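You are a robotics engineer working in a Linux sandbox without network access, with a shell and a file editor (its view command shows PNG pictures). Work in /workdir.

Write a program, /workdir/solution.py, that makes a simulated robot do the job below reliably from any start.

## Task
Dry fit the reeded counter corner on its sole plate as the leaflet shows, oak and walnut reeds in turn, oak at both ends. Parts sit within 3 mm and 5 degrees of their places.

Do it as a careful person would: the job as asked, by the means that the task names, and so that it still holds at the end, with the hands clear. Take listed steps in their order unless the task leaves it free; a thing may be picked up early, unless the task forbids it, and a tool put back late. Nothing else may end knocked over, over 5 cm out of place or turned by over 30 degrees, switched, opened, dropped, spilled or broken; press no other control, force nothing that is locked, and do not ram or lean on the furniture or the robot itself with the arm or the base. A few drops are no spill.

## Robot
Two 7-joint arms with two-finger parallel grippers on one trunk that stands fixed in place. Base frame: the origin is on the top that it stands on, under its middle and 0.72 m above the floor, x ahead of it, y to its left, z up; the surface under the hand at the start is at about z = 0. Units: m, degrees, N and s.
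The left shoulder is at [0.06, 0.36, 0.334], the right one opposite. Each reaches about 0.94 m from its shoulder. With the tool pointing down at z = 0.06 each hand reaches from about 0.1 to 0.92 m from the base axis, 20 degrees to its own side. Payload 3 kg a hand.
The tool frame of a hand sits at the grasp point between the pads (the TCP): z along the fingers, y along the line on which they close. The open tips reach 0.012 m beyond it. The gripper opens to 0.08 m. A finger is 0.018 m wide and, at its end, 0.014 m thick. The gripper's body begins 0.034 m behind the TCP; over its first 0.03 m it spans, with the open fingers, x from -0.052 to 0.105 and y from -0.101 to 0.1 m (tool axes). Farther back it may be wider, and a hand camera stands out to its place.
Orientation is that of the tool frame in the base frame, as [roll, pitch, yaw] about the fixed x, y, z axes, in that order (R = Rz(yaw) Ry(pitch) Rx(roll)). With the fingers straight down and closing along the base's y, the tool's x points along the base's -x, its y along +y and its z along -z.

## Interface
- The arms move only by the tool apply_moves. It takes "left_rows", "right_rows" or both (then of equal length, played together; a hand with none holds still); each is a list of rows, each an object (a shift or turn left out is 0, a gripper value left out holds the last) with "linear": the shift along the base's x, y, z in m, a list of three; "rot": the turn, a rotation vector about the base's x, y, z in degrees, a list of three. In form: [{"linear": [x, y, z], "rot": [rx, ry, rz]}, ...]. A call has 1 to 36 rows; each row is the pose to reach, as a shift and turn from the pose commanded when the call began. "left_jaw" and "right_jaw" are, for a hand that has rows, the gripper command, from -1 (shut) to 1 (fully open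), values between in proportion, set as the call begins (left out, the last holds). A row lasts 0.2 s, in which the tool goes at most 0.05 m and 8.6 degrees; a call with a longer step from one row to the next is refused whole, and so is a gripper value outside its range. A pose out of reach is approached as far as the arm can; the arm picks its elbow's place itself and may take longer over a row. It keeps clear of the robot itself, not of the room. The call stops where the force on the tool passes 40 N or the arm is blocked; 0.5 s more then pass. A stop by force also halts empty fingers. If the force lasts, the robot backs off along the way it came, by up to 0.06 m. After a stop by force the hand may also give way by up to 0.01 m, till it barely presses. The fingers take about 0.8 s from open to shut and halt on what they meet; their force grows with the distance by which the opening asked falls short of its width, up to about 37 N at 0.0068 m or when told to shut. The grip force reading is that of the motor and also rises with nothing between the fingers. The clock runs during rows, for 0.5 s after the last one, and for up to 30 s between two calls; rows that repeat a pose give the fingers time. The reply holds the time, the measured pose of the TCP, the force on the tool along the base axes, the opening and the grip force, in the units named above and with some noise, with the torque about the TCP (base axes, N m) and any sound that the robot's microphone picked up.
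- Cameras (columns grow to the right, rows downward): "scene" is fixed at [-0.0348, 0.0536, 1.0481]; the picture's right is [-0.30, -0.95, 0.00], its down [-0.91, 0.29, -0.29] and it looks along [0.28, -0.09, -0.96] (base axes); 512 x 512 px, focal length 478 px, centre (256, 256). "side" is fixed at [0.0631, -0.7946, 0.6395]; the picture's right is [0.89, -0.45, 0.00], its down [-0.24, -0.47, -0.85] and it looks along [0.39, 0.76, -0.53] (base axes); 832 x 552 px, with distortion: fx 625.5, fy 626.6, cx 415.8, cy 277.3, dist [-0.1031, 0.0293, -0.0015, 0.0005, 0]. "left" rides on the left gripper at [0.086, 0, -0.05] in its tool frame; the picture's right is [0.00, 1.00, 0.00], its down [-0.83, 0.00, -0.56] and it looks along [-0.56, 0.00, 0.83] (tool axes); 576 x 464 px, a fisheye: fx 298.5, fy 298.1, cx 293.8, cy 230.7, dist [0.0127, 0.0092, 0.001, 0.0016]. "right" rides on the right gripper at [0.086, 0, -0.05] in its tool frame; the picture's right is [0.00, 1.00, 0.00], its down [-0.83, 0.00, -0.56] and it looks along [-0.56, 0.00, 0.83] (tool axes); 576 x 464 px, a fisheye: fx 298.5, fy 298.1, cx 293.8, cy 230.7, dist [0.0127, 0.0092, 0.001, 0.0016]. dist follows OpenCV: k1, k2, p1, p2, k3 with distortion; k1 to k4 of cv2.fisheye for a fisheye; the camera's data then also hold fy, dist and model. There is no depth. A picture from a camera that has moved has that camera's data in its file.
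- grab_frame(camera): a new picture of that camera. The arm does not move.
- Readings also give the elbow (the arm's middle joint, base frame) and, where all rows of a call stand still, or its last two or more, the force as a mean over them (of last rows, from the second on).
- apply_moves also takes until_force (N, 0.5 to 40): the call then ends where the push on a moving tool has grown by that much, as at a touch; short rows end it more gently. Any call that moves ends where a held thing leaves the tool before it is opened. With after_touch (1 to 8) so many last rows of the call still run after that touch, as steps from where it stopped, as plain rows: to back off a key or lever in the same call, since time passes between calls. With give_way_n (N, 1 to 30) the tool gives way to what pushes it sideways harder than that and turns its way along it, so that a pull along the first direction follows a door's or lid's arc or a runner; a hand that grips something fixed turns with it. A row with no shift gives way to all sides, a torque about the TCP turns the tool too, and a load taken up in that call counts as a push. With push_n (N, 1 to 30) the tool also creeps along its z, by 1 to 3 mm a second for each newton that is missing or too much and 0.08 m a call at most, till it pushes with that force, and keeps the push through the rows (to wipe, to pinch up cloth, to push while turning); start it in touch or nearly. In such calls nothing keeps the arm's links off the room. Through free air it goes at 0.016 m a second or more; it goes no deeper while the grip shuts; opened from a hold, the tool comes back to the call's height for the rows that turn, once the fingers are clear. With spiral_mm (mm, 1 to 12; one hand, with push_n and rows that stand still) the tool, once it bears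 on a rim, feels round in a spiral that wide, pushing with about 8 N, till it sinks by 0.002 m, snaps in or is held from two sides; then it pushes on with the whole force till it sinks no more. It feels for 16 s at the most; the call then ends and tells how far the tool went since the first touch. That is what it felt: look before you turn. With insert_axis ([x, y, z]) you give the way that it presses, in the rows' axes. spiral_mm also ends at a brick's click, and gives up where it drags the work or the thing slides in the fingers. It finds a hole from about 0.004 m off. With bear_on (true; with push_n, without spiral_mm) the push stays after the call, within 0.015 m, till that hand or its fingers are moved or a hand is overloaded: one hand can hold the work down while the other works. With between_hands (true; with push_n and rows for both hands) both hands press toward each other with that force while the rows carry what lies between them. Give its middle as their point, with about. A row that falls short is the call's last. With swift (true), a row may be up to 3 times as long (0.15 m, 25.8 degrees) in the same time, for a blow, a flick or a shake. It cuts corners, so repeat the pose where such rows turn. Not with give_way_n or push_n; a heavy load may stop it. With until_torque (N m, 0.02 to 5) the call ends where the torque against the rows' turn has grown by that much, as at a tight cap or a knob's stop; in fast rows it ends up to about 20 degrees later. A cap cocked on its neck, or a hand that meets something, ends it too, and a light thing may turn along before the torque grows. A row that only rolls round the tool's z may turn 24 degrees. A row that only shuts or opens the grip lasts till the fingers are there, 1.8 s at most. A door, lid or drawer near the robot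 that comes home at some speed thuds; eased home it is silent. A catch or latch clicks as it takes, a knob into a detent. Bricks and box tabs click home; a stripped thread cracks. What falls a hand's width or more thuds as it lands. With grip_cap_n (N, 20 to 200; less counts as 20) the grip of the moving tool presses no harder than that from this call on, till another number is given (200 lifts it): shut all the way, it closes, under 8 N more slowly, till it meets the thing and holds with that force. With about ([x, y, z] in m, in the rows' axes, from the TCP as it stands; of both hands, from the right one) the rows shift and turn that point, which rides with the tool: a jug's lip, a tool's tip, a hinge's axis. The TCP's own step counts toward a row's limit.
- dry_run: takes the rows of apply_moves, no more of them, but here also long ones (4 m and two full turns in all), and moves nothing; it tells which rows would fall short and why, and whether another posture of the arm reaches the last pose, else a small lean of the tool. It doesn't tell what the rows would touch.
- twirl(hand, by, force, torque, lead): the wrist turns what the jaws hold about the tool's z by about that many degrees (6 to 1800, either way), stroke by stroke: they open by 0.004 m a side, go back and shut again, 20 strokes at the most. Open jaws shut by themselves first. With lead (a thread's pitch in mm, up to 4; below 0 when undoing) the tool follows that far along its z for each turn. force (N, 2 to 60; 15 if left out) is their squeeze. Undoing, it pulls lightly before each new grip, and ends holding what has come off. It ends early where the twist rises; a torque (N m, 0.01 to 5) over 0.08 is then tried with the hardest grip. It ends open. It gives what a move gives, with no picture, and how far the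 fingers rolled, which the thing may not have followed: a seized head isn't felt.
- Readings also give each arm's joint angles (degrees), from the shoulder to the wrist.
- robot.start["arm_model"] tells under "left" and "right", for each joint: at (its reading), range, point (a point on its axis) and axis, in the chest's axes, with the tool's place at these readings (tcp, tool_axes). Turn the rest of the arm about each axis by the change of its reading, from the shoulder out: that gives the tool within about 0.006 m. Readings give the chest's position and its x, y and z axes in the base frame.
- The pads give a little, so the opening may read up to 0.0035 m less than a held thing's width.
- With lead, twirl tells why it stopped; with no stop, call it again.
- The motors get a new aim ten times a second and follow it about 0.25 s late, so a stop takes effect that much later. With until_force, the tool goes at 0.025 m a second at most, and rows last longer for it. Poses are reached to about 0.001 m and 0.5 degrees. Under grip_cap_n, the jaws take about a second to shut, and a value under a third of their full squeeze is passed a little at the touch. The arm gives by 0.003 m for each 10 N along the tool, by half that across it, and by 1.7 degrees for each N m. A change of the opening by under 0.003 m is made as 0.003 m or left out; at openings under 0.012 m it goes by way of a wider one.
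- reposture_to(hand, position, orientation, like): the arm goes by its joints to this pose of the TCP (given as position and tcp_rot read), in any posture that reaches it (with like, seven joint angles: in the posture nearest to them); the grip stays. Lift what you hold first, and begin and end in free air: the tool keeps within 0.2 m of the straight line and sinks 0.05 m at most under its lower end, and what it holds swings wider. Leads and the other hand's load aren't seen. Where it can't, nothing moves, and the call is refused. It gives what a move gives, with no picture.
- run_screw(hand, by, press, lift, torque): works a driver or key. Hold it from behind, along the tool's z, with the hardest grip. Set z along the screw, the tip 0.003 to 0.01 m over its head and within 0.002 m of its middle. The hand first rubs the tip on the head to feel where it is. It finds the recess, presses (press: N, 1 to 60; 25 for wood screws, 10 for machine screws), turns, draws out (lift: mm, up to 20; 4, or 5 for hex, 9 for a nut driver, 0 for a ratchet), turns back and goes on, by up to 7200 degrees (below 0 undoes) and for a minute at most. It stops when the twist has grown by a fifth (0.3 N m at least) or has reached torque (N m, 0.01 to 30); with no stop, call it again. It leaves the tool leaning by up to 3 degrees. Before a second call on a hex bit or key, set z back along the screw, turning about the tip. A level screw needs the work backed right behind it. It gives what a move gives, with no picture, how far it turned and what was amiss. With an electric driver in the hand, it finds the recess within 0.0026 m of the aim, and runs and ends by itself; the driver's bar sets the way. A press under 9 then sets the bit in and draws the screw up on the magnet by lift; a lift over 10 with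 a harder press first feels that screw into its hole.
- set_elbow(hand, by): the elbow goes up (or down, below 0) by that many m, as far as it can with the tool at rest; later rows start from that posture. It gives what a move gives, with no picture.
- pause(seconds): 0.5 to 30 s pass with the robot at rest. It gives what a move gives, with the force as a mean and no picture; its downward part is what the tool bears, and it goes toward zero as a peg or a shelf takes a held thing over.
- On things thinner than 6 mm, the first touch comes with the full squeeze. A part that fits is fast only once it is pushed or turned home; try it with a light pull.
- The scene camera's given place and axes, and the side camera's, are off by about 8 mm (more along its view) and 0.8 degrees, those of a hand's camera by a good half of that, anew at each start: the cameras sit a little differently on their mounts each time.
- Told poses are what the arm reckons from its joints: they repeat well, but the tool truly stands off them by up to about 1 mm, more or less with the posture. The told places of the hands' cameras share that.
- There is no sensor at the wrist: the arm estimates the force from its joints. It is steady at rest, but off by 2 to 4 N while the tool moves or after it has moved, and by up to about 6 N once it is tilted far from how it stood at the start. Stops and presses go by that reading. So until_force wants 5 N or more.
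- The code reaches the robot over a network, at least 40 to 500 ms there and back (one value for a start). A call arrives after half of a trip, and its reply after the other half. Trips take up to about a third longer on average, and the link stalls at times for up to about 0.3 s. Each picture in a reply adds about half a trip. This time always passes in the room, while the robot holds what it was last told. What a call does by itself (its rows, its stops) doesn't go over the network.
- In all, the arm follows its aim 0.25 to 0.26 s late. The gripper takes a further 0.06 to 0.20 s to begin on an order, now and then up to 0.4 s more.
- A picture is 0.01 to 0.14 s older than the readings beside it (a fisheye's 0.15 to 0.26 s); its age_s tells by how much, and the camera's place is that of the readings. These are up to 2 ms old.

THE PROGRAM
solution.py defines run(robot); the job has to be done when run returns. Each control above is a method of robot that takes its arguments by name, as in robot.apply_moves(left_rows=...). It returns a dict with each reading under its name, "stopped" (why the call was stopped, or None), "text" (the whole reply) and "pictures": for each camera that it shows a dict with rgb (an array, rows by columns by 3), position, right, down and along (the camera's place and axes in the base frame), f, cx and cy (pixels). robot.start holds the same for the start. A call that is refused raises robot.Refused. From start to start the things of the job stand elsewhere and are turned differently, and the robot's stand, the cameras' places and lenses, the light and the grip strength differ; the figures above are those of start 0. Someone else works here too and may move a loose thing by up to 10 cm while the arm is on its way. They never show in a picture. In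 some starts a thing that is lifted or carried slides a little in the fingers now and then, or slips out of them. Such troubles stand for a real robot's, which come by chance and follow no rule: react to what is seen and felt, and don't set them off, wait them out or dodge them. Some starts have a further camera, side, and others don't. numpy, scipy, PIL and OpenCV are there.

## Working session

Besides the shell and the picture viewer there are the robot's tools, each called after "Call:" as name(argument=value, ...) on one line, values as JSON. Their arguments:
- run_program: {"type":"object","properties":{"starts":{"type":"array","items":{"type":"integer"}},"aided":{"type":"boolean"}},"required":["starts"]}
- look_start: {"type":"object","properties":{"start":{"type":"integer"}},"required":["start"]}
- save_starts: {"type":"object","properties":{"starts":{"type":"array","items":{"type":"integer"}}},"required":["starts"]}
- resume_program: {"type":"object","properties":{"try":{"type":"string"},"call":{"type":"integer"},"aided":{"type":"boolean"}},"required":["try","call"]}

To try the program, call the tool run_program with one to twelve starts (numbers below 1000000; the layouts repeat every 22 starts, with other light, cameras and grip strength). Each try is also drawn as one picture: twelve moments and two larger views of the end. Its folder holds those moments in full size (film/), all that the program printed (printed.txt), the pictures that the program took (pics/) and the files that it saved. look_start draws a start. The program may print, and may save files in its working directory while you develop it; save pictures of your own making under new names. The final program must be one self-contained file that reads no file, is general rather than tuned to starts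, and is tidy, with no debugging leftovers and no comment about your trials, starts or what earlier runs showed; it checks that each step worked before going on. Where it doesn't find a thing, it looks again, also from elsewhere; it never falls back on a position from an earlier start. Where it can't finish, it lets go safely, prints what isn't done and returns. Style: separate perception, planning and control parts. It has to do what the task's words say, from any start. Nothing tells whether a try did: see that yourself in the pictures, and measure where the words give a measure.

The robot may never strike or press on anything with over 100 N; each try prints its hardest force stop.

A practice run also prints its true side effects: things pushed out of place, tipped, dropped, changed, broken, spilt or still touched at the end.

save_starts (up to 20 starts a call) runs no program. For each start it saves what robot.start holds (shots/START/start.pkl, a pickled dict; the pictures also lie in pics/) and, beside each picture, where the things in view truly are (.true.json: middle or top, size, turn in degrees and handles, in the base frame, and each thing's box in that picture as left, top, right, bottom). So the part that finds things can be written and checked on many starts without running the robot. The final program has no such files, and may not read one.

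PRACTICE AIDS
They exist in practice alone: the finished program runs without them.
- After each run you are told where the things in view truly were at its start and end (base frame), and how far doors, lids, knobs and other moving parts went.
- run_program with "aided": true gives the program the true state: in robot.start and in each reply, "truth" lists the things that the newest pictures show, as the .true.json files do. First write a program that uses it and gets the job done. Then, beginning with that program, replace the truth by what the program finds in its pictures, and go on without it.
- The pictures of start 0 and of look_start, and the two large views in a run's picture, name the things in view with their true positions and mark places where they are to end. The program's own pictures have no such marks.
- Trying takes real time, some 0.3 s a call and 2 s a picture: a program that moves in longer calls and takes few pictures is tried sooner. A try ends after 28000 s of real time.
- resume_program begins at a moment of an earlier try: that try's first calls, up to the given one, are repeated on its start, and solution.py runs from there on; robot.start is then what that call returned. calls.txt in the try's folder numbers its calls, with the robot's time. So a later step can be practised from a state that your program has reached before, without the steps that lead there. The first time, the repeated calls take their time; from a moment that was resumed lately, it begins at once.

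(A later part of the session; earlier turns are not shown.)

Call:
run_program(starts=[24,25,26,28,31,32,33,34,36,40,41,43], aided=true)

```text
start 24: the program ran to its end; ended at 1229 s after 583 calls; force stops 0; side effects: none; picture: runs/024_start24/film.png
truly, at the start (base frame, m): curved top rib middle [0.201, 0.23, 0.009], turned 98.0 degrees; curved oak cap middle [0.181, -0.141, 0.011], turned 55.0 degrees; oak reed middle [0.36, 0.432, 0.059], turned -82.0 degrees; walnut reed middle [0.368, 0.379, 0.059], turned -82.0 degrees; oak reed middle [0.376, 0.325, 0.059], turned -82.0 degrees; walnut reed middle [0.42, 0.413, 0.059], turned -82.0 degrees; oak reed middle [0.427, 0.36, 0.059], turned -82.0 degrees; walnut reed middle [0.383, 0.272, 0.059], turned -82.0 degrees; oak reed middle [0.435, 0.307, 0.059], turned -82.0 degrees; walnut reed middle [0.443, 0.253, 0.059], turned -82.0 degrees; oak reed middle [0.391, 0.218, 0.059], turned -82.0 degrees; plywood stud middle [0.406, 0.067, 0.051], turned 91.0 degrees; plywood stud middle [0.523, -0.024, 0.051], turned 173.0 degrees; plywood stud middle [0.523, 0.046, 0.051], turned 18.0 degrees; plywood stud middle [0.3, -0.352, 0.051], turned 107.0 degrees; beech dowel middle [0.508, -0.29, 0.014], turned -171.0 degrees
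truly, at the end (base frame, m): curved top rib middle [0.289, 0.049, 0.103], turned -90.0 degrees; curved oak cap middle [0.193, -0.15, 0.011], turned 90.0 degrees; oak reed middle [0.266, -0.009, 0.059], turned 32.0 degrees; walnut reed middle [0.368, 0.379, 0.059], turned -82.0 degrees; oak reed middle [0.265, 0.109, 0.059], turned 125.0 degrees; walnut reed middle [0.42, 0.413, 0.059], turned -82.0 degrees; oak reed middle [0.575, 0.391, 0.011], turned 6.0 degrees; walnut reed middle [0.383, 0.272, 0.059], turned -82.0 degrees; oak reed middle [0.256, 0.05, 0.059], turned -125.0 degrees; walnut reed middle [0.443, 0.253, 0.059], turned -82.0 degrees; oak reed middle [0.295, 0.162, 0.059], turned 128.0 degrees; plywood stud middle [0.31, 0.139, 0.059], turned -126.0 degrees; plywood stud middle [0.31, -0.04, 0.059], turned -54.0 degrees; plywood stud middle [0.284, 0.081, 0.059], turned -102.0 degrees; plywood stud middle [0.285, 0.018, 0.059], turned -78.0 degrees; beech dowel middle [0.508, -0.29, 0.014], turned -171.0 degrees
Setback: the top rib slipped out of the right hand.
Setback: the oak reed slipped out of the left hand.
Setback: the oak reed slipped out of the left hand.
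Not fitted: oak reed, walnut reed, walnut reed, walnut reed, walnut reed, dowel, dowel, dowel, cap.

start 25: the program ran to its end; ended at 948 s after 528 calls; force stops 0; side effects: none; picture: runs/024_start25/film.png
truly, at the start (base frame, m): curved top rib middle [0.317, 0.395, 0.009], turned -96.0 degrees; curved oak cap middle [0.219, -0.165, 0.011], turned -142.0 degrees; oak reed middle [0.446, 0.421, 0.059], turned -87.0 degrees; walnut reed middle [0.449, 0.367, 0.059], turned -87.0 degrees; oak reed middle [0.452, 0.313, 0.059], turned -87.0 degrees; walnut reed middle [0.503, 0.397, 0.059], turned -87.0 degrees; oak reed middle [0.506, 0.343, 0.059], turned -87.0 degrees; walnut reed middle [0.455, 0.259, 0.059], turned -87.0 degrees; oak reed middle [0.509, 0.289, 0.059], turned -87.0 degrees; walnut reed middle [0.512, 0.235, 0.059], turned -87.0 degrees; oak reed middle [0.458, 0.205, 0.059], turned -87.0 degrees; plywood stud middle [0.532, -0.38, 0.051], turned -115.0 degrees; plywood stud middle [0.527, -0.153, 0.051], turned 144.0 degrees; plywood stud middle [0.519, -0.331, 0.051], turned -173.0 degrees; plywood stud middle [0.406, -0.049, 0.051], turned -180.0 degrees; beech dowel middle [0.412, -0.403, 0.014], turned 98.0 degrees
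truly, at the end (base frame, m): curved top rib middle [0.289, 0.05, 0.103], turned -90.0 degrees; curved oak cap middle [0.289, 0.049, 0.123], turned -90.0 degrees; oak reed middle [0.295, -0.062, 0.059], turned -123.0 degrees; walnut reed middle [0.258, 0.02, 0.059], turned -168.0 degrees; oak reed middle [0.266, 0.109, 0.059], turned -6.0 degrees; walnut reed middle [0.278, -0.037, 0.059], turned -151.0 degrees; oak reed middle [0.266, -0.009, 0.059], turned -146.0 degrees; walnut reed middle [0.278, 0.137, 0.059], turned 149.0 degrees; oak reed middle [0.256, 0.049, 0.059], turned -170.0 degrees; walnut reed middle [0.258, 0.08, 0.059], turned -103.0 degrees; oak reed middle [0.295, 0.161, 0.059], turned -34.0 degrees; plywood stud middle [0.285, 0.018, 0.059], turned -78.0 degrees; plywood stud middle [0.31, -0.04, 0.059], turned 126.0 degrees; plywood stud middle [0.284, 0.082, 0.059], turned -102.0 degrees; plywood stud middle [0.31, 0.139, 0.059], turned 54.0 degrees; beech dowel middle [0.295, -0.012, 0.114], turned 61.0 degrees
The corner is dry fitted.

start 26: the program ran to its end; ended at 1213 s after 640 calls; force stops 0; side effects: none; picture: runs/024_start26/film.png
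truly, at the start (base frame, m): curved top rib middle [0.267, 0.385, 0.009], turned -121.0 degrees; curved oak cap middle [0.206, -0.155, 0.011], turned 109.0 degrees; oak reed middle [0.432, 0.505, 0.059], turned -92.0 degrees; walnut reed middle [0.43, 0.451, 0.059], turned -92.0 degrees; oak reed middle [0.428, 0.397, 0.059], turned -92.0 degrees; walnut reed middle [0.487, 0.475, 0.059], turned -92.0 degrees; oak reed middle [0.485, 0.421, 0.059], turned -92.0 degrees; walnut reed middle [0.425, 0.343, 0.059], turned -92.0 degrees; oak reed middle [0.482, 0.368, 0.059], turned -92.0 degrees; walnut reed middle [0.48, 0.314, 0.059], turned -92.0 degrees; oak reed middle [0.423, 0.289, 0.059], turned -92.0 degrees; plywood stud middle [0.337, -0.021, 0.051], turned 141.0 degrees; plywood stud middle [0.338, 0.152, 0.051], turned -87.0 degrees; plywood stud middle [0.204, 0.05, 0.051], turned -25.0 degrees; plywood stud middle [0.462, -0.303, 0.051], turned 29.0 degrees; beech dowel middle [0.539, 0.183, 0.014], turned 107.0 degrees
truly, at the end (base frame, m): curved top rib middle [0.288, 0.15, 0.103], turned -90.0 degrees; curved oak cap middle [0.206, -0.155, 0.011], turned 109.0 degrees; oak reed middle [0.266, 0.209, 0.059], turned -147.0 degrees; walnut reed middle [0.278, 0.063, 0.059], turned 167.0 degrees; oak reed middle [0.266, 0.091, 0.059], turned 149.0 degrees; walnut reed middle [0.258, 0.12, 0.059], turned 158.0 degrees; oak reed middle [0.255, 0.15, 0.059], turned -11.0 degrees; walnut reed middle [0.435, 0.329, 0.068], turned -106.0 degrees; oak reed middle [0.295, 0.038, 0.059], turned 39.0 degrees; walnut reed middle [0.278, 0.236, 0.059], turned 146.0 degrees; oak reed middle [0.295, 0.262, 0.059], turned 103.0 degrees; plywood stud middle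 [0.31, 0.061, 0.059], turned 126.0 degrees; plywood stud middle [0.31, 0.239, 0.059], turned 54.0 degrees; plywood stud middle [0.284, 0.181, 0.059], turned 78.0 degrees; plywood stud middle [0.284, 0.118, 0.059], turned 102.0 degrees; beech dowel middle [0.539, 0.183, 0.014], turned 107.0 degrees
Setback: the right hand did not get where it was sent.
Setback: the walnut reed slipped out of the left hand.
Not fitted: walnut reed, dowel, dowel, dowel, cap.

start 28: the program ran to its end; ended at 1037 s after 528 calls; force stops 0; side effects: none; picture: runs/024_start28/film.png
truly, at the start (base frame, m): curved top rib middle [0.207, 0.125, 0.009], turned -127.0 degrees; curved oak cap middle [0.225, -0.532, 0.011], turned 62.0 degrees; oak reed middle [0.405, 0.27, 0.059], turned -81.0 degrees; walnut reed middle [0.413, 0.217, 0.059], turned -81.0 degrees; oak reed middle [0.421, 0.164, 0.059], turned -81.0 degrees; walnut reed middle [0.464, 0.252, 0.059], turned -81.0 degrees; oak reed middle [0.472, 0.199, 0.059], turned -81.0 degrees; walnut reed middle [0.429, 0.11, 0.059], turned -81.0 degrees; oak reed middle [0.48, 0.145, 0.059], turned -81.0 degrees; walnut reed middle [0.488, 0.092, 0.059], turned -81.0 degrees; oak reed middle [0.437, 0.057, 0.059], turned -81.0 degrees; plywood stud middle [0.534, -0.444, 0.051], turned 29.0 degrees; plywood stud middle [0.516, -0.086, 0.051], turned -66.0 degrees; plywood stud middle [0.5, -0.186, 0.051], turned 24.0 degrees; plywood stud middle [0.514, -0.345, 0.051], turned -99.0 degrees; beech dowel middle [0.44, -0.608, 0.014], turned 57.0 degrees
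truly, at the end (base frame, m): curved top rib middle [0.289, -0.15, 0.103], turned -90.0 degrees; curved oak cap middle [0.289, -0.15, 0.123], turned -90.0 degrees; oak reed middle [0.295, -0.262, 0.059], turned 151.0 degrees; walnut reed middle [0.258, -0.18, 0.059], turned -127.0 degrees; oak reed middle [0.265, -0.091, 0.059], turned 124.0 degrees; walnut reed middle [0.278, -0.237, 0.059], turned -78.0 degrees; oak reed middle [0.266, -0.209, 0.059], turned -101.0 degrees; walnut reed middle [0.278, -0.063, 0.059], turned 167.0 degrees; oak reed middle [0.255, -0.15, 0.059], turned -124.0 degrees; walnut reed middle [0.258, -0.12, 0.059], turned -62.0 degrees; oak reed middle [0.295, -0.039, 0.059], turned -79.0 degrees; plywood stud middle [0.284, -0.181, 0.059], turned 102.0 degrees; plywood stud middle [0.31, -0.061, 0.059], turned 54.0 degrees; plywood stud middle [0.31, -0.239, 0.059], turned -54.0 degrees; plywood stud middle [0.284, -0.118, 0.059], turned -102.0 degrees; beech dowel middle [0.294, -0.212, 0.114], turned 80.0 degrees
The corner is dry fitted.

start 31: the program ran to its end; ended at 999 s after 532 calls; force stops 0; side effects: none; picture: runs/024_start31/film.png
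truly, at the start (base frame, m): curved top rib middle [0.243, 0.452, 0.009], turned 74.0 degrees; curved oak cap middle [0.298, -0.366, 0.011], turned 85.0 degrees; oak reed middle [0.455, 0.385, 0.059], turned -101.0 degrees; walnut reed middle [0.445, 0.332, 0.059], turned -101.0 degrees; oak reed middle [0.434, 0.279, 0.059], turned -101.0 degrees; walnut reed middle [0.505, 0.347, 0.059], turned -101.0 degrees; oak reed middle [0.494, 0.294, 0.059], turned -101.0 degrees; walnut reed middle [0.423, 0.226, 0.059], turned -101.0 degrees; oak reed middle [0.484, 0.241, 0.059], turned -101.0 degrees; walnut reed middle [0.473, 0.188, 0.059], turned -101.0 degrees; oak reed middle [0.413, 0.173, 0.059], turned -101.0 degrees; plywood stud middle [0.456, 0.066, 0.051], turned 124.0 degrees; plywood stud middle [0.198, -0.243, 0.051], turned -62.0 degrees; plywood stud middle [0.429, -0.024, 0.051], turned 169.0 degrees; plywood stud middle [0.58, -0.176, 0.009], turned 86.0 degrees; beech dowel middle [0.413, 0.091, 0.014], turned 128.0 degrees
truly, at the end (base frame, m): curved top rib middle [0.289, 0.05, 0.103], turned -90.0 degrees; curved oak cap middle [0.288, 0.05, 0.123], turned -90.0 degrees; oak reed middle [0.266, 0.109, 0.059], turned 124.0 degrees; walnut reed middle [0.258, 0.02, 0.059], turned -124.0 degrees; oak reed middle [0.266, -0.009, 0.059], turned -100.0 degrees; walnut reed middle [0.278, -0.037, 0.059], turned -165.0 degrees; oak reed middle [0.295, 0.162, 0.059], turned -19.0 degrees; walnut reed middle [0.278, 0.137, 0.059], turned 146.0 degrees; oak reed middle [0.295, -0.062, 0.059], turned 0.0 degrees; walnut reed middle [0.258, 0.08, 0.059], turned 168.0 degrees; oak reed middle [0.255, 0.05, 0.059], turned -124.0 degrees; plywood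 stud middle [0.31, -0.04, 0.059], turned 126.0 degrees; plywood stud middle [0.285, 0.018, 0.059], turned -78.0 degrees; plywood stud middle [0.31, 0.139, 0.059], turned 54.0 degrees; plywood stud middle [0.284, 0.081, 0.059], turned 78.0 degrees; beech dowel middle [0.294, 0.112, 0.114], turned 2.0 degrees
Setback: the stud does not seem to sit right.
The corner is dry fitted.

start 32: the program ran to its end; ended at 1083 s after 604 calls; force stops 0; side effects: none; picture: runs/024_start32/film.png
truly, at the start (base frame, m): curved top rib middle [0.169, 0.074, 0.009], turned 89.0 degrees; curved oak cap middle [0.118, -0.574, 0.011], turned 78.0 degrees; oak reed middle [0.376, 0.125, 0.059], turned -84.0 degrees; walnut reed middle [0.381, 0.072, 0.059], turned -84.0 degrees; oak reed middle [0.386, 0.018, 0.059], turned -84.0 degrees; walnut reed middle [0.434, 0.104, 0.059], turned -84.0 degrees; oak reed middle [0.44, 0.05, 0.059], turned -84.0 degrees; walnut reed middle [0.392, -0.036, 0.059], turned -84.0 degrees; oak reed middle [0.445, -0.004, 0.059], turned -84.0 degrees; walnut reed middle [0.45, -0.057, 0.059], turned -84.0 degrees; oak reed middle [0.397, -0.09, 0.059], turned -84.0 degrees; plywood stud middle [0.456, -0.614, 0.051], turned -131.0 degrees; plywood stud middle [0.276, -0.367, 0.051], turned 146.0 degrees; plywood stud middle [0.409, -0.201, 0.051], turned 1.0 degrees; plywood stud middle [0.335, -0.602, 0.051], turned -42.0 degrees; beech dowel middle [0.477, -0.315, 0.014], turned -168.0 degrees
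truly, at the end (base frame, m): curved top rib middle [0.239, -0.15, 0.103], turned -90.0 degrees; curved oak cap middle [0.239, -0.149, 0.123], turned -90.0 degrees; oak reed middle [0.245, -0.262, 0.059], turned 122.0 degrees; walnut reed middle [0.208, -0.18, 0.059], turned 169.0 degrees; oak reed middle [0.216, -0.091, 0.059], turned 146.0 degrees; walnut reed middle [0.228, -0.237, 0.059], turned -58.0 degrees; oak reed middle [0.216, -0.209, 0.059], turned 169.0 degrees; walnut reed middle [0.228, -0.063, 0.059], turned 154.0 degrees; oak reed middle [0.206, -0.15, 0.059], turned 146.0 degrees; walnut reed middle [0.208, -0.12, 0.059], turned -56.0 degrees; oak reed middle [0.245, -0.039, 0.059], turned 169.0 degrees; plywood stud middle [0.235, -0.181, 0.059], turned -78.0 degrees; plywood stud middle [0.26, -0.061, 0.059], turned -126.0 degrees; plywood stud middle [0.26, -0.239, 0.059], turned -54.0 degrees; plywood stud middle [0.235, -0.118, 0.059], turned 78.0 degrees; beech dowel middle [0.245, -0.088, 0.114], turned 78.0 degrees
Setback: the dowel slipped out of the right hand.
The corner is dry fitted.

start 33: the program ran to its end; ended at 1611 s after 811 calls; force stops 0; side effects: none; picture: runs/024_start33/film.png
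truly, at the start (base frame, m): curved top rib middle [0.252, 0.168, 0.009], turned -124.0 degrees; curved oak cap middle [0.289, -0.294, 0.011], turned -94.0 degrees; oak reed middle [0.442, 0.453, 0.059], turned -87.0 degrees; walnut reed middle [0.445, 0.399, 0.059], turned -87.0 degrees; oak reed middle [0.448, 0.345, 0.059], turned -87.0 degrees; walnut reed middle [0.499, 0.429, 0.059], turned -87.0 degrees; oak reed middle [0.502, 0.375, 0.059], turned -87.0 degrees; walnut reed middle [0.45, 0.292, 0.059], turned -87.0 degrees; oak reed middle [0.505, 0.321, 0.059], turned -87.0 degrees; walnut reed middle [0.508, 0.267, 0.059], turned -87.0 degrees; oak reed middle [0.453, 0.238, 0.059], turned -87.0 degrees; plywood stud middle [0.421, 0.123, 0.051], turned 54.0 degrees; plywood stud middle [0.414, -0.432, 0.02], turned 62.0 degrees; plywood stud middle [0.516, -0.015, 0.051], turned 45.0 degrees; plywood stud middle [0.425, -0.005, 0.051], turned 0.0 degrees; beech dowel middle [0.198, -0.309, 0.014], turned -83.0 degrees
truly, at the end (base frame, m): curved top rib middle [0.289, 0.051, 0.103], turned -90.0 degrees; curved oak cap middle [0.289, -0.294, 0.011], turned -94.0 degrees; oak reed middle [0.266, 0.109, 0.059], turned -101.0 degrees; walnut reed middle [0.258, 0.02, 0.059], turned -169.0 degrees; oak reed middle [0.256, 0.05, 0.059], turned 101.0 degrees; walnut reed middle [0.278, -0.037, 0.059], turned -169.0 degrees; oak reed middle [0.295, -0.062, 0.059], turned -101.0 degrees; walnut reed middle [0.278, 0.137, 0.059], turned 146.0 degrees; oak reed middle [0.266, -0.009, 0.059], turned 146.0 degrees; walnut reed middle [0.258, 0.08, 0.059], turned 11.0 degrees; oak reed middle [0.295, 0.162, 0.059], turned 101.0 degrees; plywood stud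 middle [0.31, 0.14, 0.059], turned -126.0 degrees; plywood stud middle [0.31, -0.039, 0.059], turned 126.0 degrees; plywood stud middle [0.284, 0.019, 0.059], turned 102.0 degrees; plywood stud middle [0.284, 0.082, 0.059], turned -102.0 degrees; beech dowel middle [0.295, 0.112, 0.114], turned -123.0 degrees
Setback: the dowel does not seem to sit right.
Setback: the right hand did not get where it was sent.
Setback: the right hand did not get where it was sent.
Setback: the dowel does not seem to sit right.
Not fitted: dowel, dowel, cap.

start 34: the program ran to its end; ended at 1326 s after 575 calls; force stops 0; side effects: none; picture: runs/024_start34/film.png
truly, at the start (base frame, m): curved top rib middle [0.23, 0.339, 0.009], turned -80.0 degrees; curved oak cap middle [0.119, -0.041, 0.011], turned -88.0 degrees; oak reed middle [0.394, 0.376, 0.059], turned -88.0 degrees; walnut reed middle [0.396, 0.322, 0.059], turned -88.0 degrees; oak reed middle [0.398, 0.268, 0.059], turned -88.0 degrees; walnut reed middle [0.451, 0.351, 0.059], turned -88.0 degrees; oak reed middle [0.453, 0.297, 0.059], turned -88.0 degrees; walnut reed middle [0.4, 0.214, 0.059], turned -88.0 degrees; oak reed middle [0.455, 0.243, 0.059], turned -88.0 degrees; walnut reed middle [0.457, 0.189, 0.059], turned -88.0 degrees; oak reed middle [0.401, 0.16, 0.059], turned -88.0 degrees; plywood stud middle [0.352, -0.021, 0.009], turned 134.0 degrees; plywood stud middle [0.489, -0.417, 0.051], turned 61.0 degrees; plywood stud middle [0.259, -0.292, 0.051], turned -142.0 degrees; plywood stud middle [0.36, -0.535, 0.02], turned 4.0 degrees; beech dowel middle [0.182, -0.38, 0.014], turned -122.0 degrees
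truly, at the end (base frame, m): curved top rib middle [0.239, -0.001, 0.103], turned -90.0 degrees; curved oak cap middle [0.363, -0.295, 0.037], turned 88.0 degrees; oak reed middle [0.245, -0.112, 0.059], turned -104.0 degrees; walnut reed middle [0.228, 0.087, 0.059], turned -124.0 degrees; oak reed middle [0.216, 0.059, 0.059], turned 122.0 degrees; walnut reed middle [0.228, -0.087, 0.059], turned -148.0 degrees; oak reed middle [0.216, -0.059, 0.059], turned -171.0 degrees; walnut reed middle [0.208, 0.03, 0.059], turned -71.0 degrees; oak reed middle [0.205, 0.0, 0.059], turned -34.0 degrees; walnut reed middle [0.208, -0.03, 0.059], turned -169.0 degrees; oak reed middle [0.245, 0.111, 0.059], turned 146.0 degrees; plywood stud middle [0.26, 0.089, 0.059], turned -126.0 degrees; plywood stud middle [0.234, -0.032, 0.059], turned 102.0 degrees; plywood stud middle [0.234, 0.031, 0.059], turned -102.0 degrees; plywood stud middle [0.26, -0.09, 0.059], turned -54.0 degrees; beech dowel middle [0.182, -0.38, 0.014], turned -122.0 degrees
Setback: the dowel is not where it was.
Setback: the dowel is not where it was.
Setback: the dowel is not where it was.
Setback: the dowel is not where it was.
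Setback: the dowel is not where it was.
Not fitted: dowel, cap.

start 36: the program ran to its end; ended at 1142 s after 600 calls; force stops 0; side effects: none; picture: runs/024_start36/film.png
truly, at the start (base frame, m): curved top rib middle [0.273, 0.146, 0.009], turned -102.0 degrees; curved oak cap middle [0.219, -0.52, 0.011], turned 163.0 degrees; oak reed middle [0.444, 0.246, 0.059], turned -86.0 degrees; walnut reed middle [0.448, 0.192, 0.059], turned -86.0 degrees; oak reed middle [0.451, 0.138, 0.059], turned -86.0 degrees; walnut reed middle [0.502, 0.223, 0.059], turned -86.0 degrees; oak reed middle [0.505, 0.169, 0.059], turned -86.0 degrees; walnut reed middle [0.454, 0.085, 0.059], turned -86.0 degrees; oak reed middle [0.509, 0.115, 0.059], turned -86.0 degrees; walnut reed middle [0.512, 0.061, 0.059], turned -86.0 degrees; oak reed middle [0.458, 0.031, 0.059], turned -86.0 degrees; plywood stud middle [0.486, -0.103, 0.051], turned -144.0 degrees; plywood stud middle [0.52, -0.358, 0.051], turned -137.0 degrees; plywood stud middle [0.532, -0.222, 0.009], turned -14.0 degrees; plywood stud middle [0.347, -0.296, 0.051], turned -71.0 degrees; beech dowel middle [0.499, -0.047, 0.014], turned -59.0 degrees
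truly, at the end (base frame, m): curved top rib middle [0.289, -0.151, 0.103], turned -90.0 degrees; curved oak cap middle [0.288, -0.151, 0.123], turned -90.0 degrees; oak reed middle [0.295, -0.262, 0.059], turned 170.0 degrees; walnut reed middle [0.258, -0.18, 0.059], turned 123.0 degrees; oak reed middle [0.266, -0.091, 0.059], turned 149.0 degrees; walnut reed middle [0.278, -0.237, 0.059], turned -123.0 degrees; oak reed middle [0.266, -0.209, 0.059], turned 157.0 degrees; walnut reed middle [0.278, -0.064, 0.059], turned -79.0 degrees; oak reed middle [0.255, -0.15, 0.059], turned 146.0 degrees; walnut reed middle [0.258, -0.12, 0.059], turned 25.0 degrees; oak reed middle [0.295, -0.038, 0.059], turned -79.0 degrees; plywood stud middle [0.31, -0.24, 0.059], turned 126.0 degrees; plywood stud middle [0.285, -0.119, 0.059], turned -102.0 degrees; plywood stud middle [0.284, -0.182, 0.059], turned 102.0 degrees; plywood stud middle [0.31, -0.061, 0.059], turned 54.0 degrees; beech dowel middle [0.294, -0.213, 0.114], turned 145.0 degrees
Setback: the stud is not where it was.
Setback: the stud is not where it was.
Setback: the stud is not where it was.
Setback: the right hand did not get where it was sent.
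Setback: the top rib slipped out of the right hand.
The corner is dry fitted.

start 40: the program ran to its end; ended at 433 s after 198 calls; force stops 3, the hardest at 40 N; side effects: none; picture: runs/024_start40/film.png
truly, at the start (base frame, m): curved top rib middle [0.129, 0.161, 0.009], turned -4.0 degrees; curved oak cap middle [0.214, -0.319, 0.011], turned 105.0 degrees; oak reed middle [0.429, 0.399, 0.059], turned -94.0 degrees; walnut reed middle [0.425, 0.345, 0.059], turned -94.0 degrees; oak reed middle [0.421, 0.291, 0.059], turned -94.0 degrees; walnut reed middle [0.483, 0.368, 0.059], turned -94.0 degrees; oak reed middle [0.479, 0.314, 0.059], turned -94.0 degrees; walnut reed middle [0.417, 0.237, 0.059], turned -94.0 degrees; oak reed middle [0.475, 0.26, 0.059], turned -94.0 degrees; walnut reed middle [0.471, 0.206, 0.059], turned -94.0 degrees; oak reed middle [0.413, 0.183, 0.059], turned -94.0 degrees; plywood stud middle [0.209, -0.146, 0.051], turned -7.0 degrees; plywood stud middle [0.552, -0.282, 0.051], turned 72.0 degrees; plywood stud middle [0.36, -0.052, 0.01], turned -2.0 degrees; plywood stud middle [0.463, -0.441, 0.051], turned -101.0 degrees; beech dowel middle [0.421, -0.07, 0.014], turned 33.0 degrees
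truly, at the end (base frame, m): curved top rib middle [0.129, 0.161, 0.009], turned -4.0 degrees; curved oak cap middle [0.243, -0.316, 0.011], turned 104.0 degrees; oak reed middle [0.429, 0.399, 0.059], turned -94.0 degrees; walnut reed middle [0.425, 0.345, 0.059], turned -94.0 degrees; oak reed middle [0.421, 0.291, 0.059], turned -94.0 degrees; walnut reed middle [0.483, 0.368, 0.059], turned -94.0 degrees; oak reed middle [0.479, 0.314, 0.059], turned -94.0 degrees; walnut reed middle [0.417, 0.237, 0.059], turned -94.0 degrees; oak reed middle [0.475, 0.26, 0.059], turned -94.0 degrees; walnut reed middle [0.471, 0.206, 0.059], turned -94.0 degrees; oak reed middle [0.413, 0.183, 0.059], turned -94.0 degrees; plywood stud middle [0.209, -0.146, 0.051], turned -7.0 degrees; plywood stud middle [0.552, -0.282, 0.051], turned 72.0 degrees; plywood stud middle [0.36, -0.052, 0.01], turned -2.0 degrees; plywood stud middle [0.463, -0.441, 0.051], turned -101.0 degrees; beech dowel middle [0.421, -0.07, 0.014], turned 33.0 degrees
Setback: the cap is not where it was.
Setback: the cap is not where it was.
Setback: the cap is not where it was.
Setback: the cap is not where it was.
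Setback: the cap is not where it was.
Not fitted: stud, stud, stud, stud, top rib, oak reed, oak reed, oak reed, oak reed, oak reed, walnut reed, walnut reed, walnut reed, walnut reed, dowel, dowel, dowel, cap.

start 41: the program ran to its end; ended at 953 s after 398 calls; force stops 0; side effects: none; picture: runs/024_start41/film.png
truly, at the start (base frame, m): curved top rib middle [0.156, 0.16, 0.009], turned 160.0 degrees; curved oak cap middle [0.209, -0.541, 0.011], turned -169.0 degrees; oak reed middle [0.386, 0.245, 0.059], turned -89.0 degrees; walnut reed middle [0.387, 0.191, 0.059], turned -89.0 degrees; oak reed middle [0.388, 0.137, 0.059], turned -89.0 degrees; walnut reed middle [0.443, 0.219, 0.059], turned -89.0 degrees; oak reed middle [0.444, 0.165, 0.059], turned -89.0 degrees; walnut reed middle [0.389, 0.083, 0.059], turned -89.0 degrees; oak reed middle [0.445, 0.111, 0.059], turned -89.0 degrees; walnut reed middle [0.446, 0.057, 0.059], turned -89.0 degrees; oak reed middle [0.39, 0.029, 0.059], turned -89.0 degrees; plywood stud middle [0.431, -0.034, 0.009], turned -100.0 degrees; plywood stud middle [0.35, -0.314, 0.02], turned 33.0 degrees; plywood stud middle [0.245, -0.288, 0.051], turned 164.0 degrees; plywood stud middle [0.552, -0.629, 0.009], turned 4.0 degrees; beech dowel middle [0.482, -0.086, 0.014], turned 73.0 degrees
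truly, at the end (base frame, m): curved top rib middle [0.156, 0.16, 0.009], turned 160.0 degrees; curved oak cap middle [0.209, -0.541, 0.011], turned -169.0 degrees; oak reed middle [0.386, 0.245, 0.059], turned -89.0 degrees; walnut reed middle [0.387, 0.191, 0.059], turned -89.0 degrees; oak reed middle [0.388, 0.137, 0.059], turned -89.0 degrees; walnut reed middle [0.443, 0.219, 0.059], turned -89.0 degrees; oak reed middle [0.444, 0.165, 0.059], turned -89.0 degrees; walnut reed middle [0.389, 0.083, 0.059], turned -89.0 degrees; oak reed middle [0.445, 0.111, 0.059], turned -89.0 degrees; walnut reed middle [0.295, 0.049, 0.053], turned -120.0 degrees; oak reed middle [0.39, 0.029, 0.059], turned -89.0 degrees; plywood stud middle [0.31, -0.061, 0.059], turned 54.0 degrees; plywood stud middle [0.284, -0.119, 0.059], turned 78.0 degrees; plywood stud middle [0.31, -0.239, 0.059], turned -54.0 degrees; plywood stud middle [0.558, -0.533, 0.009], turned 2.0 degrees; beech dowel middle [0.287, -0.366, 0.006], turned 27.0 degrees
Setback: the dowel does not seem to sit right.
Setback: the stud is not where it was.
Not fitted: stud, top rib, oak reed, oak reed, oak reed, oak reed, oak reed, walnut reed, walnut reed, walnut reed, walnut reed, dowel, dowel, dowel, cap.

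start 43: the program ran to its end; ended at 1683 s after 632 calls; force stops 0; side effects: none; picture: runs/024_start43/film.png
truly, at the start (base frame, m): curved top rib middle [0.242, 0.316, 0.009], turned -69.0 degrees; curved oak cap middle [0.298, -0.31, 0.011], turned -98.0 degrees; oak reed middle [0.408, 0.379, 0.059], turned -81.0 degrees; walnut reed middle [0.416, 0.326, 0.059], turned -81.0 degrees; oak reed middle [0.424, 0.273, 0.059], turned -81.0 degrees; walnut reed middle [0.468, 0.361, 0.059], turned -81.0 degrees; oak reed middle [0.476, 0.308, 0.059], turned -81.0 degrees; walnut reed middle [0.432, 0.219, 0.059], turned -81.0 degrees; oak reed middle [0.484, 0.254, 0.059], turned -81.0 degrees; walnut reed middle [0.492, 0.201, 0.059], turned -81.0 degrees; oak reed middle [0.44, 0.166, 0.059], turned -81.0 degrees; plywood stud middle [0.191, -0.012, 0.051], turned -59.0 degrees; plywood stud middle [0.499, 0.02, 0.051], turned 24.0 degrees; plywood stud middle [0.407, -0.01, 0.051], turned -170.0 degrees; plywood stud middle [0.547, -0.287, 0.051], turned 114.0 degrees; beech dowel middle [0.311, 0.086, 0.014], turned -56.0 degrees
truly, at the end (base frame, m): curved top rib middle [0.289, 0.05, 0.103], turned -90.0 degrees; curved oak cap middle [0.298, -0.31, 0.011], turned -98.0 degrees; oak reed middle [0.295, -0.062, 0.059], turned -148.0 degrees; walnut reed middle [0.258, 0.02, 0.059], turned -76.0 degrees; oak reed middle [0.266, 0.11, 0.059], turned 124.0 degrees; walnut reed middle [0.278, -0.037, 0.059], turned -146.0 degrees; oak reed middle [0.266, -0.009, 0.059], turned -101.0 degrees; walnut reed middle [0.278, 0.137, 0.059], turned 166.0 degrees; oak reed middle [0.256, 0.05, 0.059], turned -126.0 degrees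; walnut reed middle [0.258, 0.08, 0.059], turned -176.0 degrees; oak reed middle [0.295, 0.162, 0.059], turned 146.0 degrees; plywood stud middle [0.31, 0.14, 0.059], turned 54.0 degrees; plywood stud middle [0.284, 0.082, 0.059], turned -102.0 degrees; plywood stud middle [0.31, -0.039, 0.059], turned -54.0 degrees; plywood stud middle [0.285, 0.018, 0.059], turned 102.0 degrees; beech dowel middle [0.311, 0.086, 0.014], turned -56.0 degrees
Not fitted: dowel, cap.
```

```bash
cd /workdir; for s in 43 40 34; do echo == $s; grep '^\[' runs/024_start$s/log.txt | grep -v "   move\|  load\|guide\|seat v" | tail -22 | cut -c1-200; done
```

```text
== 43
[353 3923s]    _spot walnut reed v63 [-0.03  0.16  0.    0.    0.    0.  ] sup 0.95 n 139
[369 4077s] PLAN 106s right walnut reed [415.56 325.16  58.5 ] -> slot12 cost 0.0/0.0/0.5 lean 0 open 41
[372 4108s]    _spot walnut reed v65 [ 0.96  0.23 -0.    0.    0.    0.  ] sup 0.94 n 48
[375 4113s]    _spot walnut reed v66 [-0.54  0.02 -0.    0.    0.    0.  ] sup 0.94 n 139
[391 4291s] PLAN 134s left walnut reed [466.81 360.13  58.5 ] -> slot13 cost 0.0/0.0/0.5 lean 0 open 41
[396 4320s]    _spot walnut reed v68 [ 0.45  0.42 -0.    0.    0.    0.  ] sup 0.95 n 47
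[399 4324s]    _spot walnut reed v69 [-0.13  0.23  0.    0.    0.    0.  ] sup 0.92 n 138
[415 4564s] PLAN 197s left dowel [ 207.66 -300.9    14.  ] -> slot14 cost 1.9/0.0/0.5 lean 15 open 32
[419 4591s]    _spot dowel v71 [-0.64  0.26  0.    0.    0.    0.  ] sup 1.00 n 35
[422 4595s]    _spot dowel v72 [-0.18 -0.    0.    0.    0.    0.  ] sup 0.99 n 112
[439 4829s] PLAN 199s right dowel [ 417.95 -394.43   14.  ] -> slot15 cost 0.0/0.2/0.3 lean 0 open 32
[443 4861s]    _spot dowel v75 [-0.06  0.65 -0.    0.    0.    0.  ] sup 1.00 n 29
[446 4867s]    _spot dowel v76 [0.25 0.28 0.   0.   0.   0.  ] sup 0.99 n 94
[462 5251s] PLAN 344s None
[504 5359s] RECOUNT 2s lacking {}
[504 5693s] PLAN 334s None
[545 5818s] RECOUNT 3s lacking {}
[545 6133s] PLAN 315s None
[589 6264s] RECOUNT 3s lacking {}
[589 6639s] PLAN 375s None
[631 6742s] RECOUNT 2s lacking {}
[632 6746s] END open 2 rss 275
== 40
[116 1106s]    _spot cap v30 [ 0.09 -0.04  0.    0.   -0.    0.13] sup 0.91 n 424
[122 1122s]    _spot cap v31 [ 0.23 -0.16 -0.   -0.    0.    2.29] sup 0.00 n 218
[122 1122s] MISHAP the cap is not where it was [ 0.27 -0.31  0.01]
[135 1174s] RECOUNT 14s lacking {}
[135 1194s] PLAN 20s left cap [ 228.57 -317.59   11.  ] -> drag cost 0.0/0.0/0.0 lean 29 open 0
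[138 1223s]    _spot cap v36 [ 0.42  0.3  -0.   -0.    0.    0.06] sup 0.99 n 218
[141 1231s]    _spot cap v37 [ 0.08  0.02  0.    0.   -0.    0.03] sup 0.98 n 399
[147 1249s]    _spot cap v38 [-0.94 -0.94  0.    0.   -0.    1.35] sup 0.00 n 189
[147 1249s] MISHAP the cap is not where it was [ 0.26 -0.31  0.01]
[159 1300s] RECOUNT 13s lacking {}
[159 1330s] PLAN 30s left cap [ 234.79 -316.46   11.  ] -> drag cost 0.0/0.0/0.0 lean 0 open 0
[163 1355s]    _spot cap v43 [ 0.35 -0.33 -0.   -0.    0.    0.13] sup 0.98 n 218
[166 1362s]    _spot cap v44 [ 0.27  0.12  0.    0.   -0.    0.02] sup 0.93 n 424
[172 1377s]    _spot cap v45 [-0.18 -0.29 -0.   -0.    0.   -2.86] sup 0.00 n 218
[172 1377s] MISHAP the cap is not where it was [ 0.26 -0.31  0.01]
[184 1417s] RECOUNT 6s lacking {}
[184 1429s] PLAN 12s left cap [ 238.2  -316.46   11.  ] -> drag cost 0.0/0.0/0.0 lean 29 open 0
[187 1452s]    _spot cap v50 [ 0.39  0.16 -0.   -0.    0.    0.2 ] sup 0.97 n 218
[190 1458s]    _spot cap v51 [ 0.19  0.08  0.   -0.   -0.   -0.08] sup 0.98 n 400
[196 1471s]    _spot cap v52 [-1.27 -1.31  0.   -0.   -0.   -0.26] sup 0.00 n 189
[196 1471s] MISHAP the cap is not where it was [ 0.27 -0.31  0.01]
[198 1477s] END open 18 rss 266
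== 34
[464 2437s]    _spot dowel v79 [0.22 0.36 0.   0.   0.   0.  ] sup 1.00 n 30
[467 2441s]    _spot dowel v80 [ 0.18 -0.14  0.    0.    0.    0.  ] sup 1.00 n 97
[485 2648s] PLAN 161s right dowel [ 182.72 -380.39   14.  ] -> slot16 cost 11.0/0.7/0.1 lean 54 open 20
[490 2688s]    _spot dowel v83 [ 0.  0. -0.  0.  0.  0.] sup 0.00 n 0
[490 2688s] MISHAP the dowel is not where it was [ 0.18 -0.38  0.01]
[508 2736s] RECOUNT 2s lacking {}
[508 2791s] PLAN 55s right dowel [ 182.16 -380.42   14.  ] -> slot16 cost 11.0/1.0/0.0 lean 55 open 20
[511 2819s]    _spot dowel v88 [0. 0. 0. 0. 0. 0.] sup 0.00 n 0
[511 2819s] MISHAP the dowel is not where it was [ 0.18 -0.38  0.01]
[529 2866s] RECOUNT 1s lacking {}
[529 2901s] PLAN 35s right dowel [ 182.   -380.33   14.  ] -> slot16 cost 11.0/1.0/0.0 lean 55 open 20
[532 2930s]    _spot dowel v93 [0. 0. 0. 0. 0. 0.] sup 0.00 n 0
[532 2930s] MISHAP the dowel is not where it was [ 0.18 -0.38  0.01]
[550 2979s] RECOUNT 2s lacking {}
[550 3047s] PLAN 69s right dowel [ 182.26 -380.42   14.  ] -> slot16 cost 11.0/1.0/0.0 lean 55 open 20
[553 3082s]    _spot dowel v98 [0. 0. 0. 0. 0. 0.] sup 0.00 n 0
[553 3082s] MISHAP the dowel is not where it was [ 0.18 -0.38  0.01]
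[571 3131s] RECOUNT 2s lacking {}
[571 3181s] PLAN 50s right dowel [ 182.31 -380.32   14.  ] -> slot16 cost 11.0/1.0/0.0 lean 55 open 20
[574 3210s]    _spot dowel v103 [0. 0. 0. 0. 0. 0.] sup 0.00 n 0
[574 3210s] MISHAP the dowel is not where it was [ 0.18 -0.38  0.01]
[575 3213s] END open 2 rss 268
```

View /workdir/runs/024_start43/film.png

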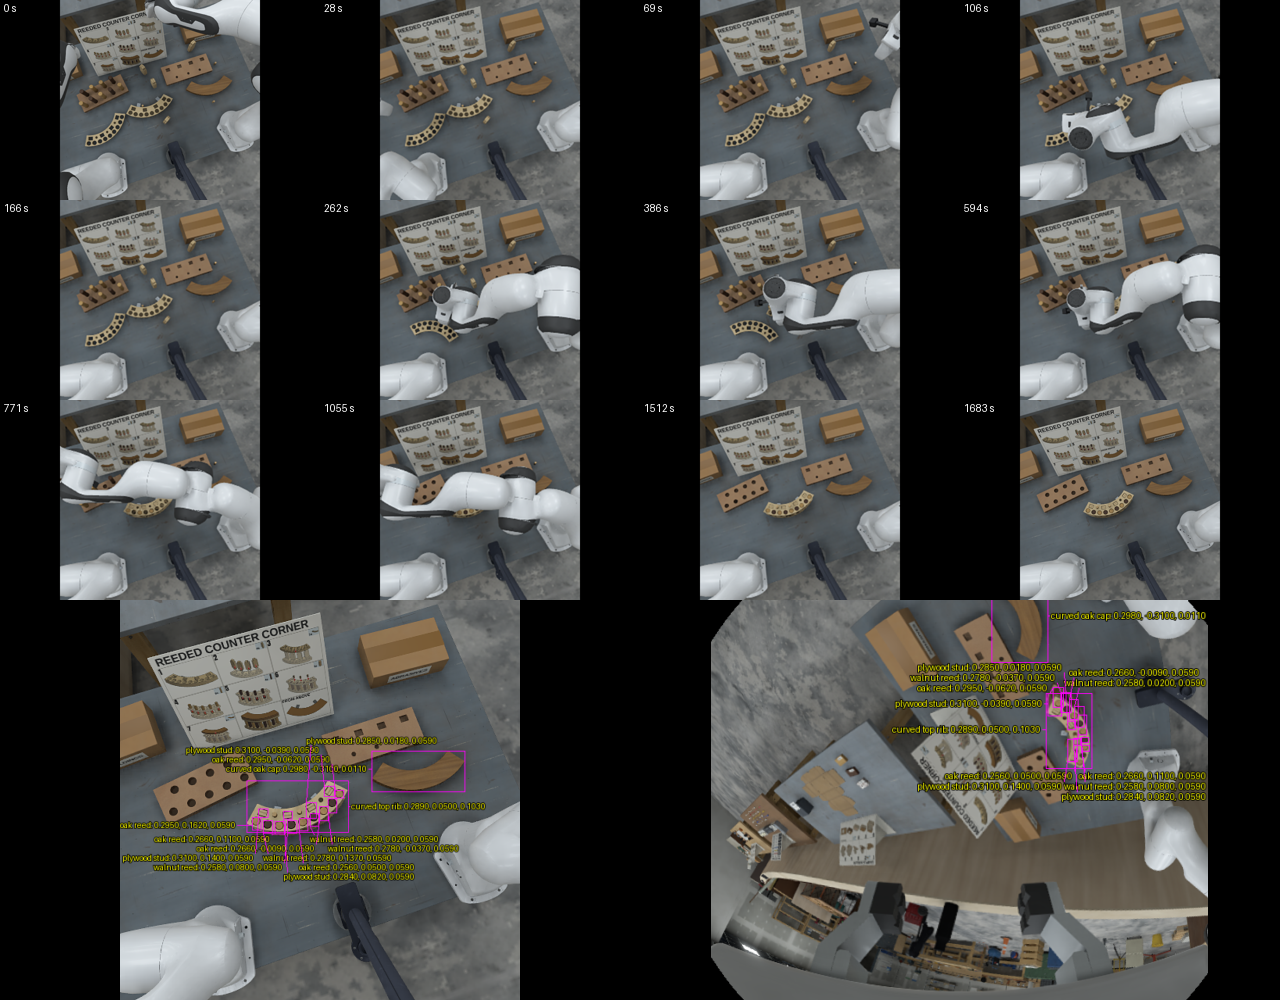

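```bash
cd /workdir
cat st.py; grep -n "BRACKETS" -B1 -A4 src/10_models.py | head -30; grep '^\[' runs/024_start43/log.txt | grep "PLAN" | head -8 | cut -c1-170; ls runs/024_start43/state*.pkl | head -40 | xargs -n1 basename | tr '\n' ' '
```

```text
from data import *
import sol
_SH = {s.name: s for s in list(STOCK) + [PLATE]}
def lt(ts): return [Thing(_SH[n], p, SLOTS[k] if k is not None else None) for n, p, k in ts]
def state(run, call):
    d=pickle.load(open(f'runs/{run}/state{call}.pkl','rb'))
    class R:
        start={**d['start'], **d['readings'], 'arm_model': d['start']['arm_model']}
        Refused=KeyError
        reposture_to=apply_moves=pause=None
    job=Job(R); job.room.things[:]=lt(d['things']); job.room.surveyed=d['surveyed']; job.arm=job.rig.arms[d['hand']]
    for h,(lens,bias,load) in d['arms'].items():
        x=job.rig.arms[h]; x.lens=Lens.__new__(Lens); x.lens.__dict__.update(lens or {}); x.bias=bias; x.load=first(lt(load))
    return job
_L={}
def view(run,no):
    e=pickle.load(open(f'runs/{run}/view{no:03d}.pkl','rb'))
    L=_L.setdefault((run,e['hand']),Lens(e['rgb'])); L.bench_colour=e['bench']
    last=sorted(glob.glob(f'runs/{run}/state*.pkl'),key=lambda f:int(f.split('state')[-1][:-4]))[-1]
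    lens=pickle.load(open(last,'rb'))['arms'][e['hand']][0]
    L.error=lens['error'] if lens else e['error']
    v=View(e['rgb'],L,e['opening'],Boxes(*e['robot'])[8:]); v.tag=e['tag']; v.hand=e['hand']; v.things=lt(e['things']); v.load=first(lt(e['load'])); v.truth=e['truth']; v.call=e['call']; v.no=no; v.opening=e['opening']
    return v
def swings(run):
    out=[]; f=open(f'runs/{run}/swings.pkl','rb')
    while True:
        try: out.append(pickle.load(f))
        except EOFError: return out
197-LOOSE = (RIB, CAP) + BARS
198:BRACKETS = Boxes([on_arc(ARC_INNER - 12 * MM, a, 10 * MM) for a in (-27, 27)], [(10 * MM, 13 * MM, 10 * MM)] * 2)
199-STOCK = {LEAFLET: 1, CARTON: 2, RACK: 2, RIB: 1, CAP: 1, OAK_REED: 5, WALNUT_REED: 4, STUD: 4, DOWEL: 3}
200-
201-
202-@dataclass(eq=False)
[68 1028s] PLAN 174s right top rib [238.69 313.83   9.  ] -> [236.37 271.43   9.  ] cost 0.5/0.0/0.0 lean 0 open 78
[95 1381s] PLAN 225s right stud [190.32 -12.44  51.  ] -> slot0 cost 0.0/0.1/0.0 lean 0 open 38
[118 1645s] PLAN 172s right stud [406.48 -10.76  51.  ] -> slot1 cost 0.0/0.0/0.0 lean 0 open 38
[140 1913s] PLAN 188s right stud [499.05  19.13  51.  ] -> slot2 cost 0.0/0.0/0.1 lean 0 open 38
[162 2226s] PLAN 226s right stud [ 547.   -287.69   51.  ] -> slot3 cost 0.0/0.0/0.0 lean 0 open 38
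[184 2565s] PLAN 268s right top rib [237.19 271.29   9.  ] -> slot4 cost 0.0/0.0/0.0 lean 0 open 78
[211 2747s] PLAN 92s right oak reed [439.71 165.3   58.5 ] -> slot5 cost 0.0/0.0/0.5 lean 0 open 41
[233 2945s] PLAN 118s right oak reed [423.53 271.9   58.5 ] -> slot6 cost 0.0/0.0/0.5 lean 0 open 41
state118.pkl state140.pkl state162.pkl state184.pkl state2.pkl state211.pkl state233.pkl state255.pkl state277.pkl state299.pkl state323.pkl state347.pkl state369.pkl state391.pkl state415.pkl state439.pkl state462.pkl state504.pkl state545.pkl state589.pkl state631.pkl state68.pkl state95.pkl 
```

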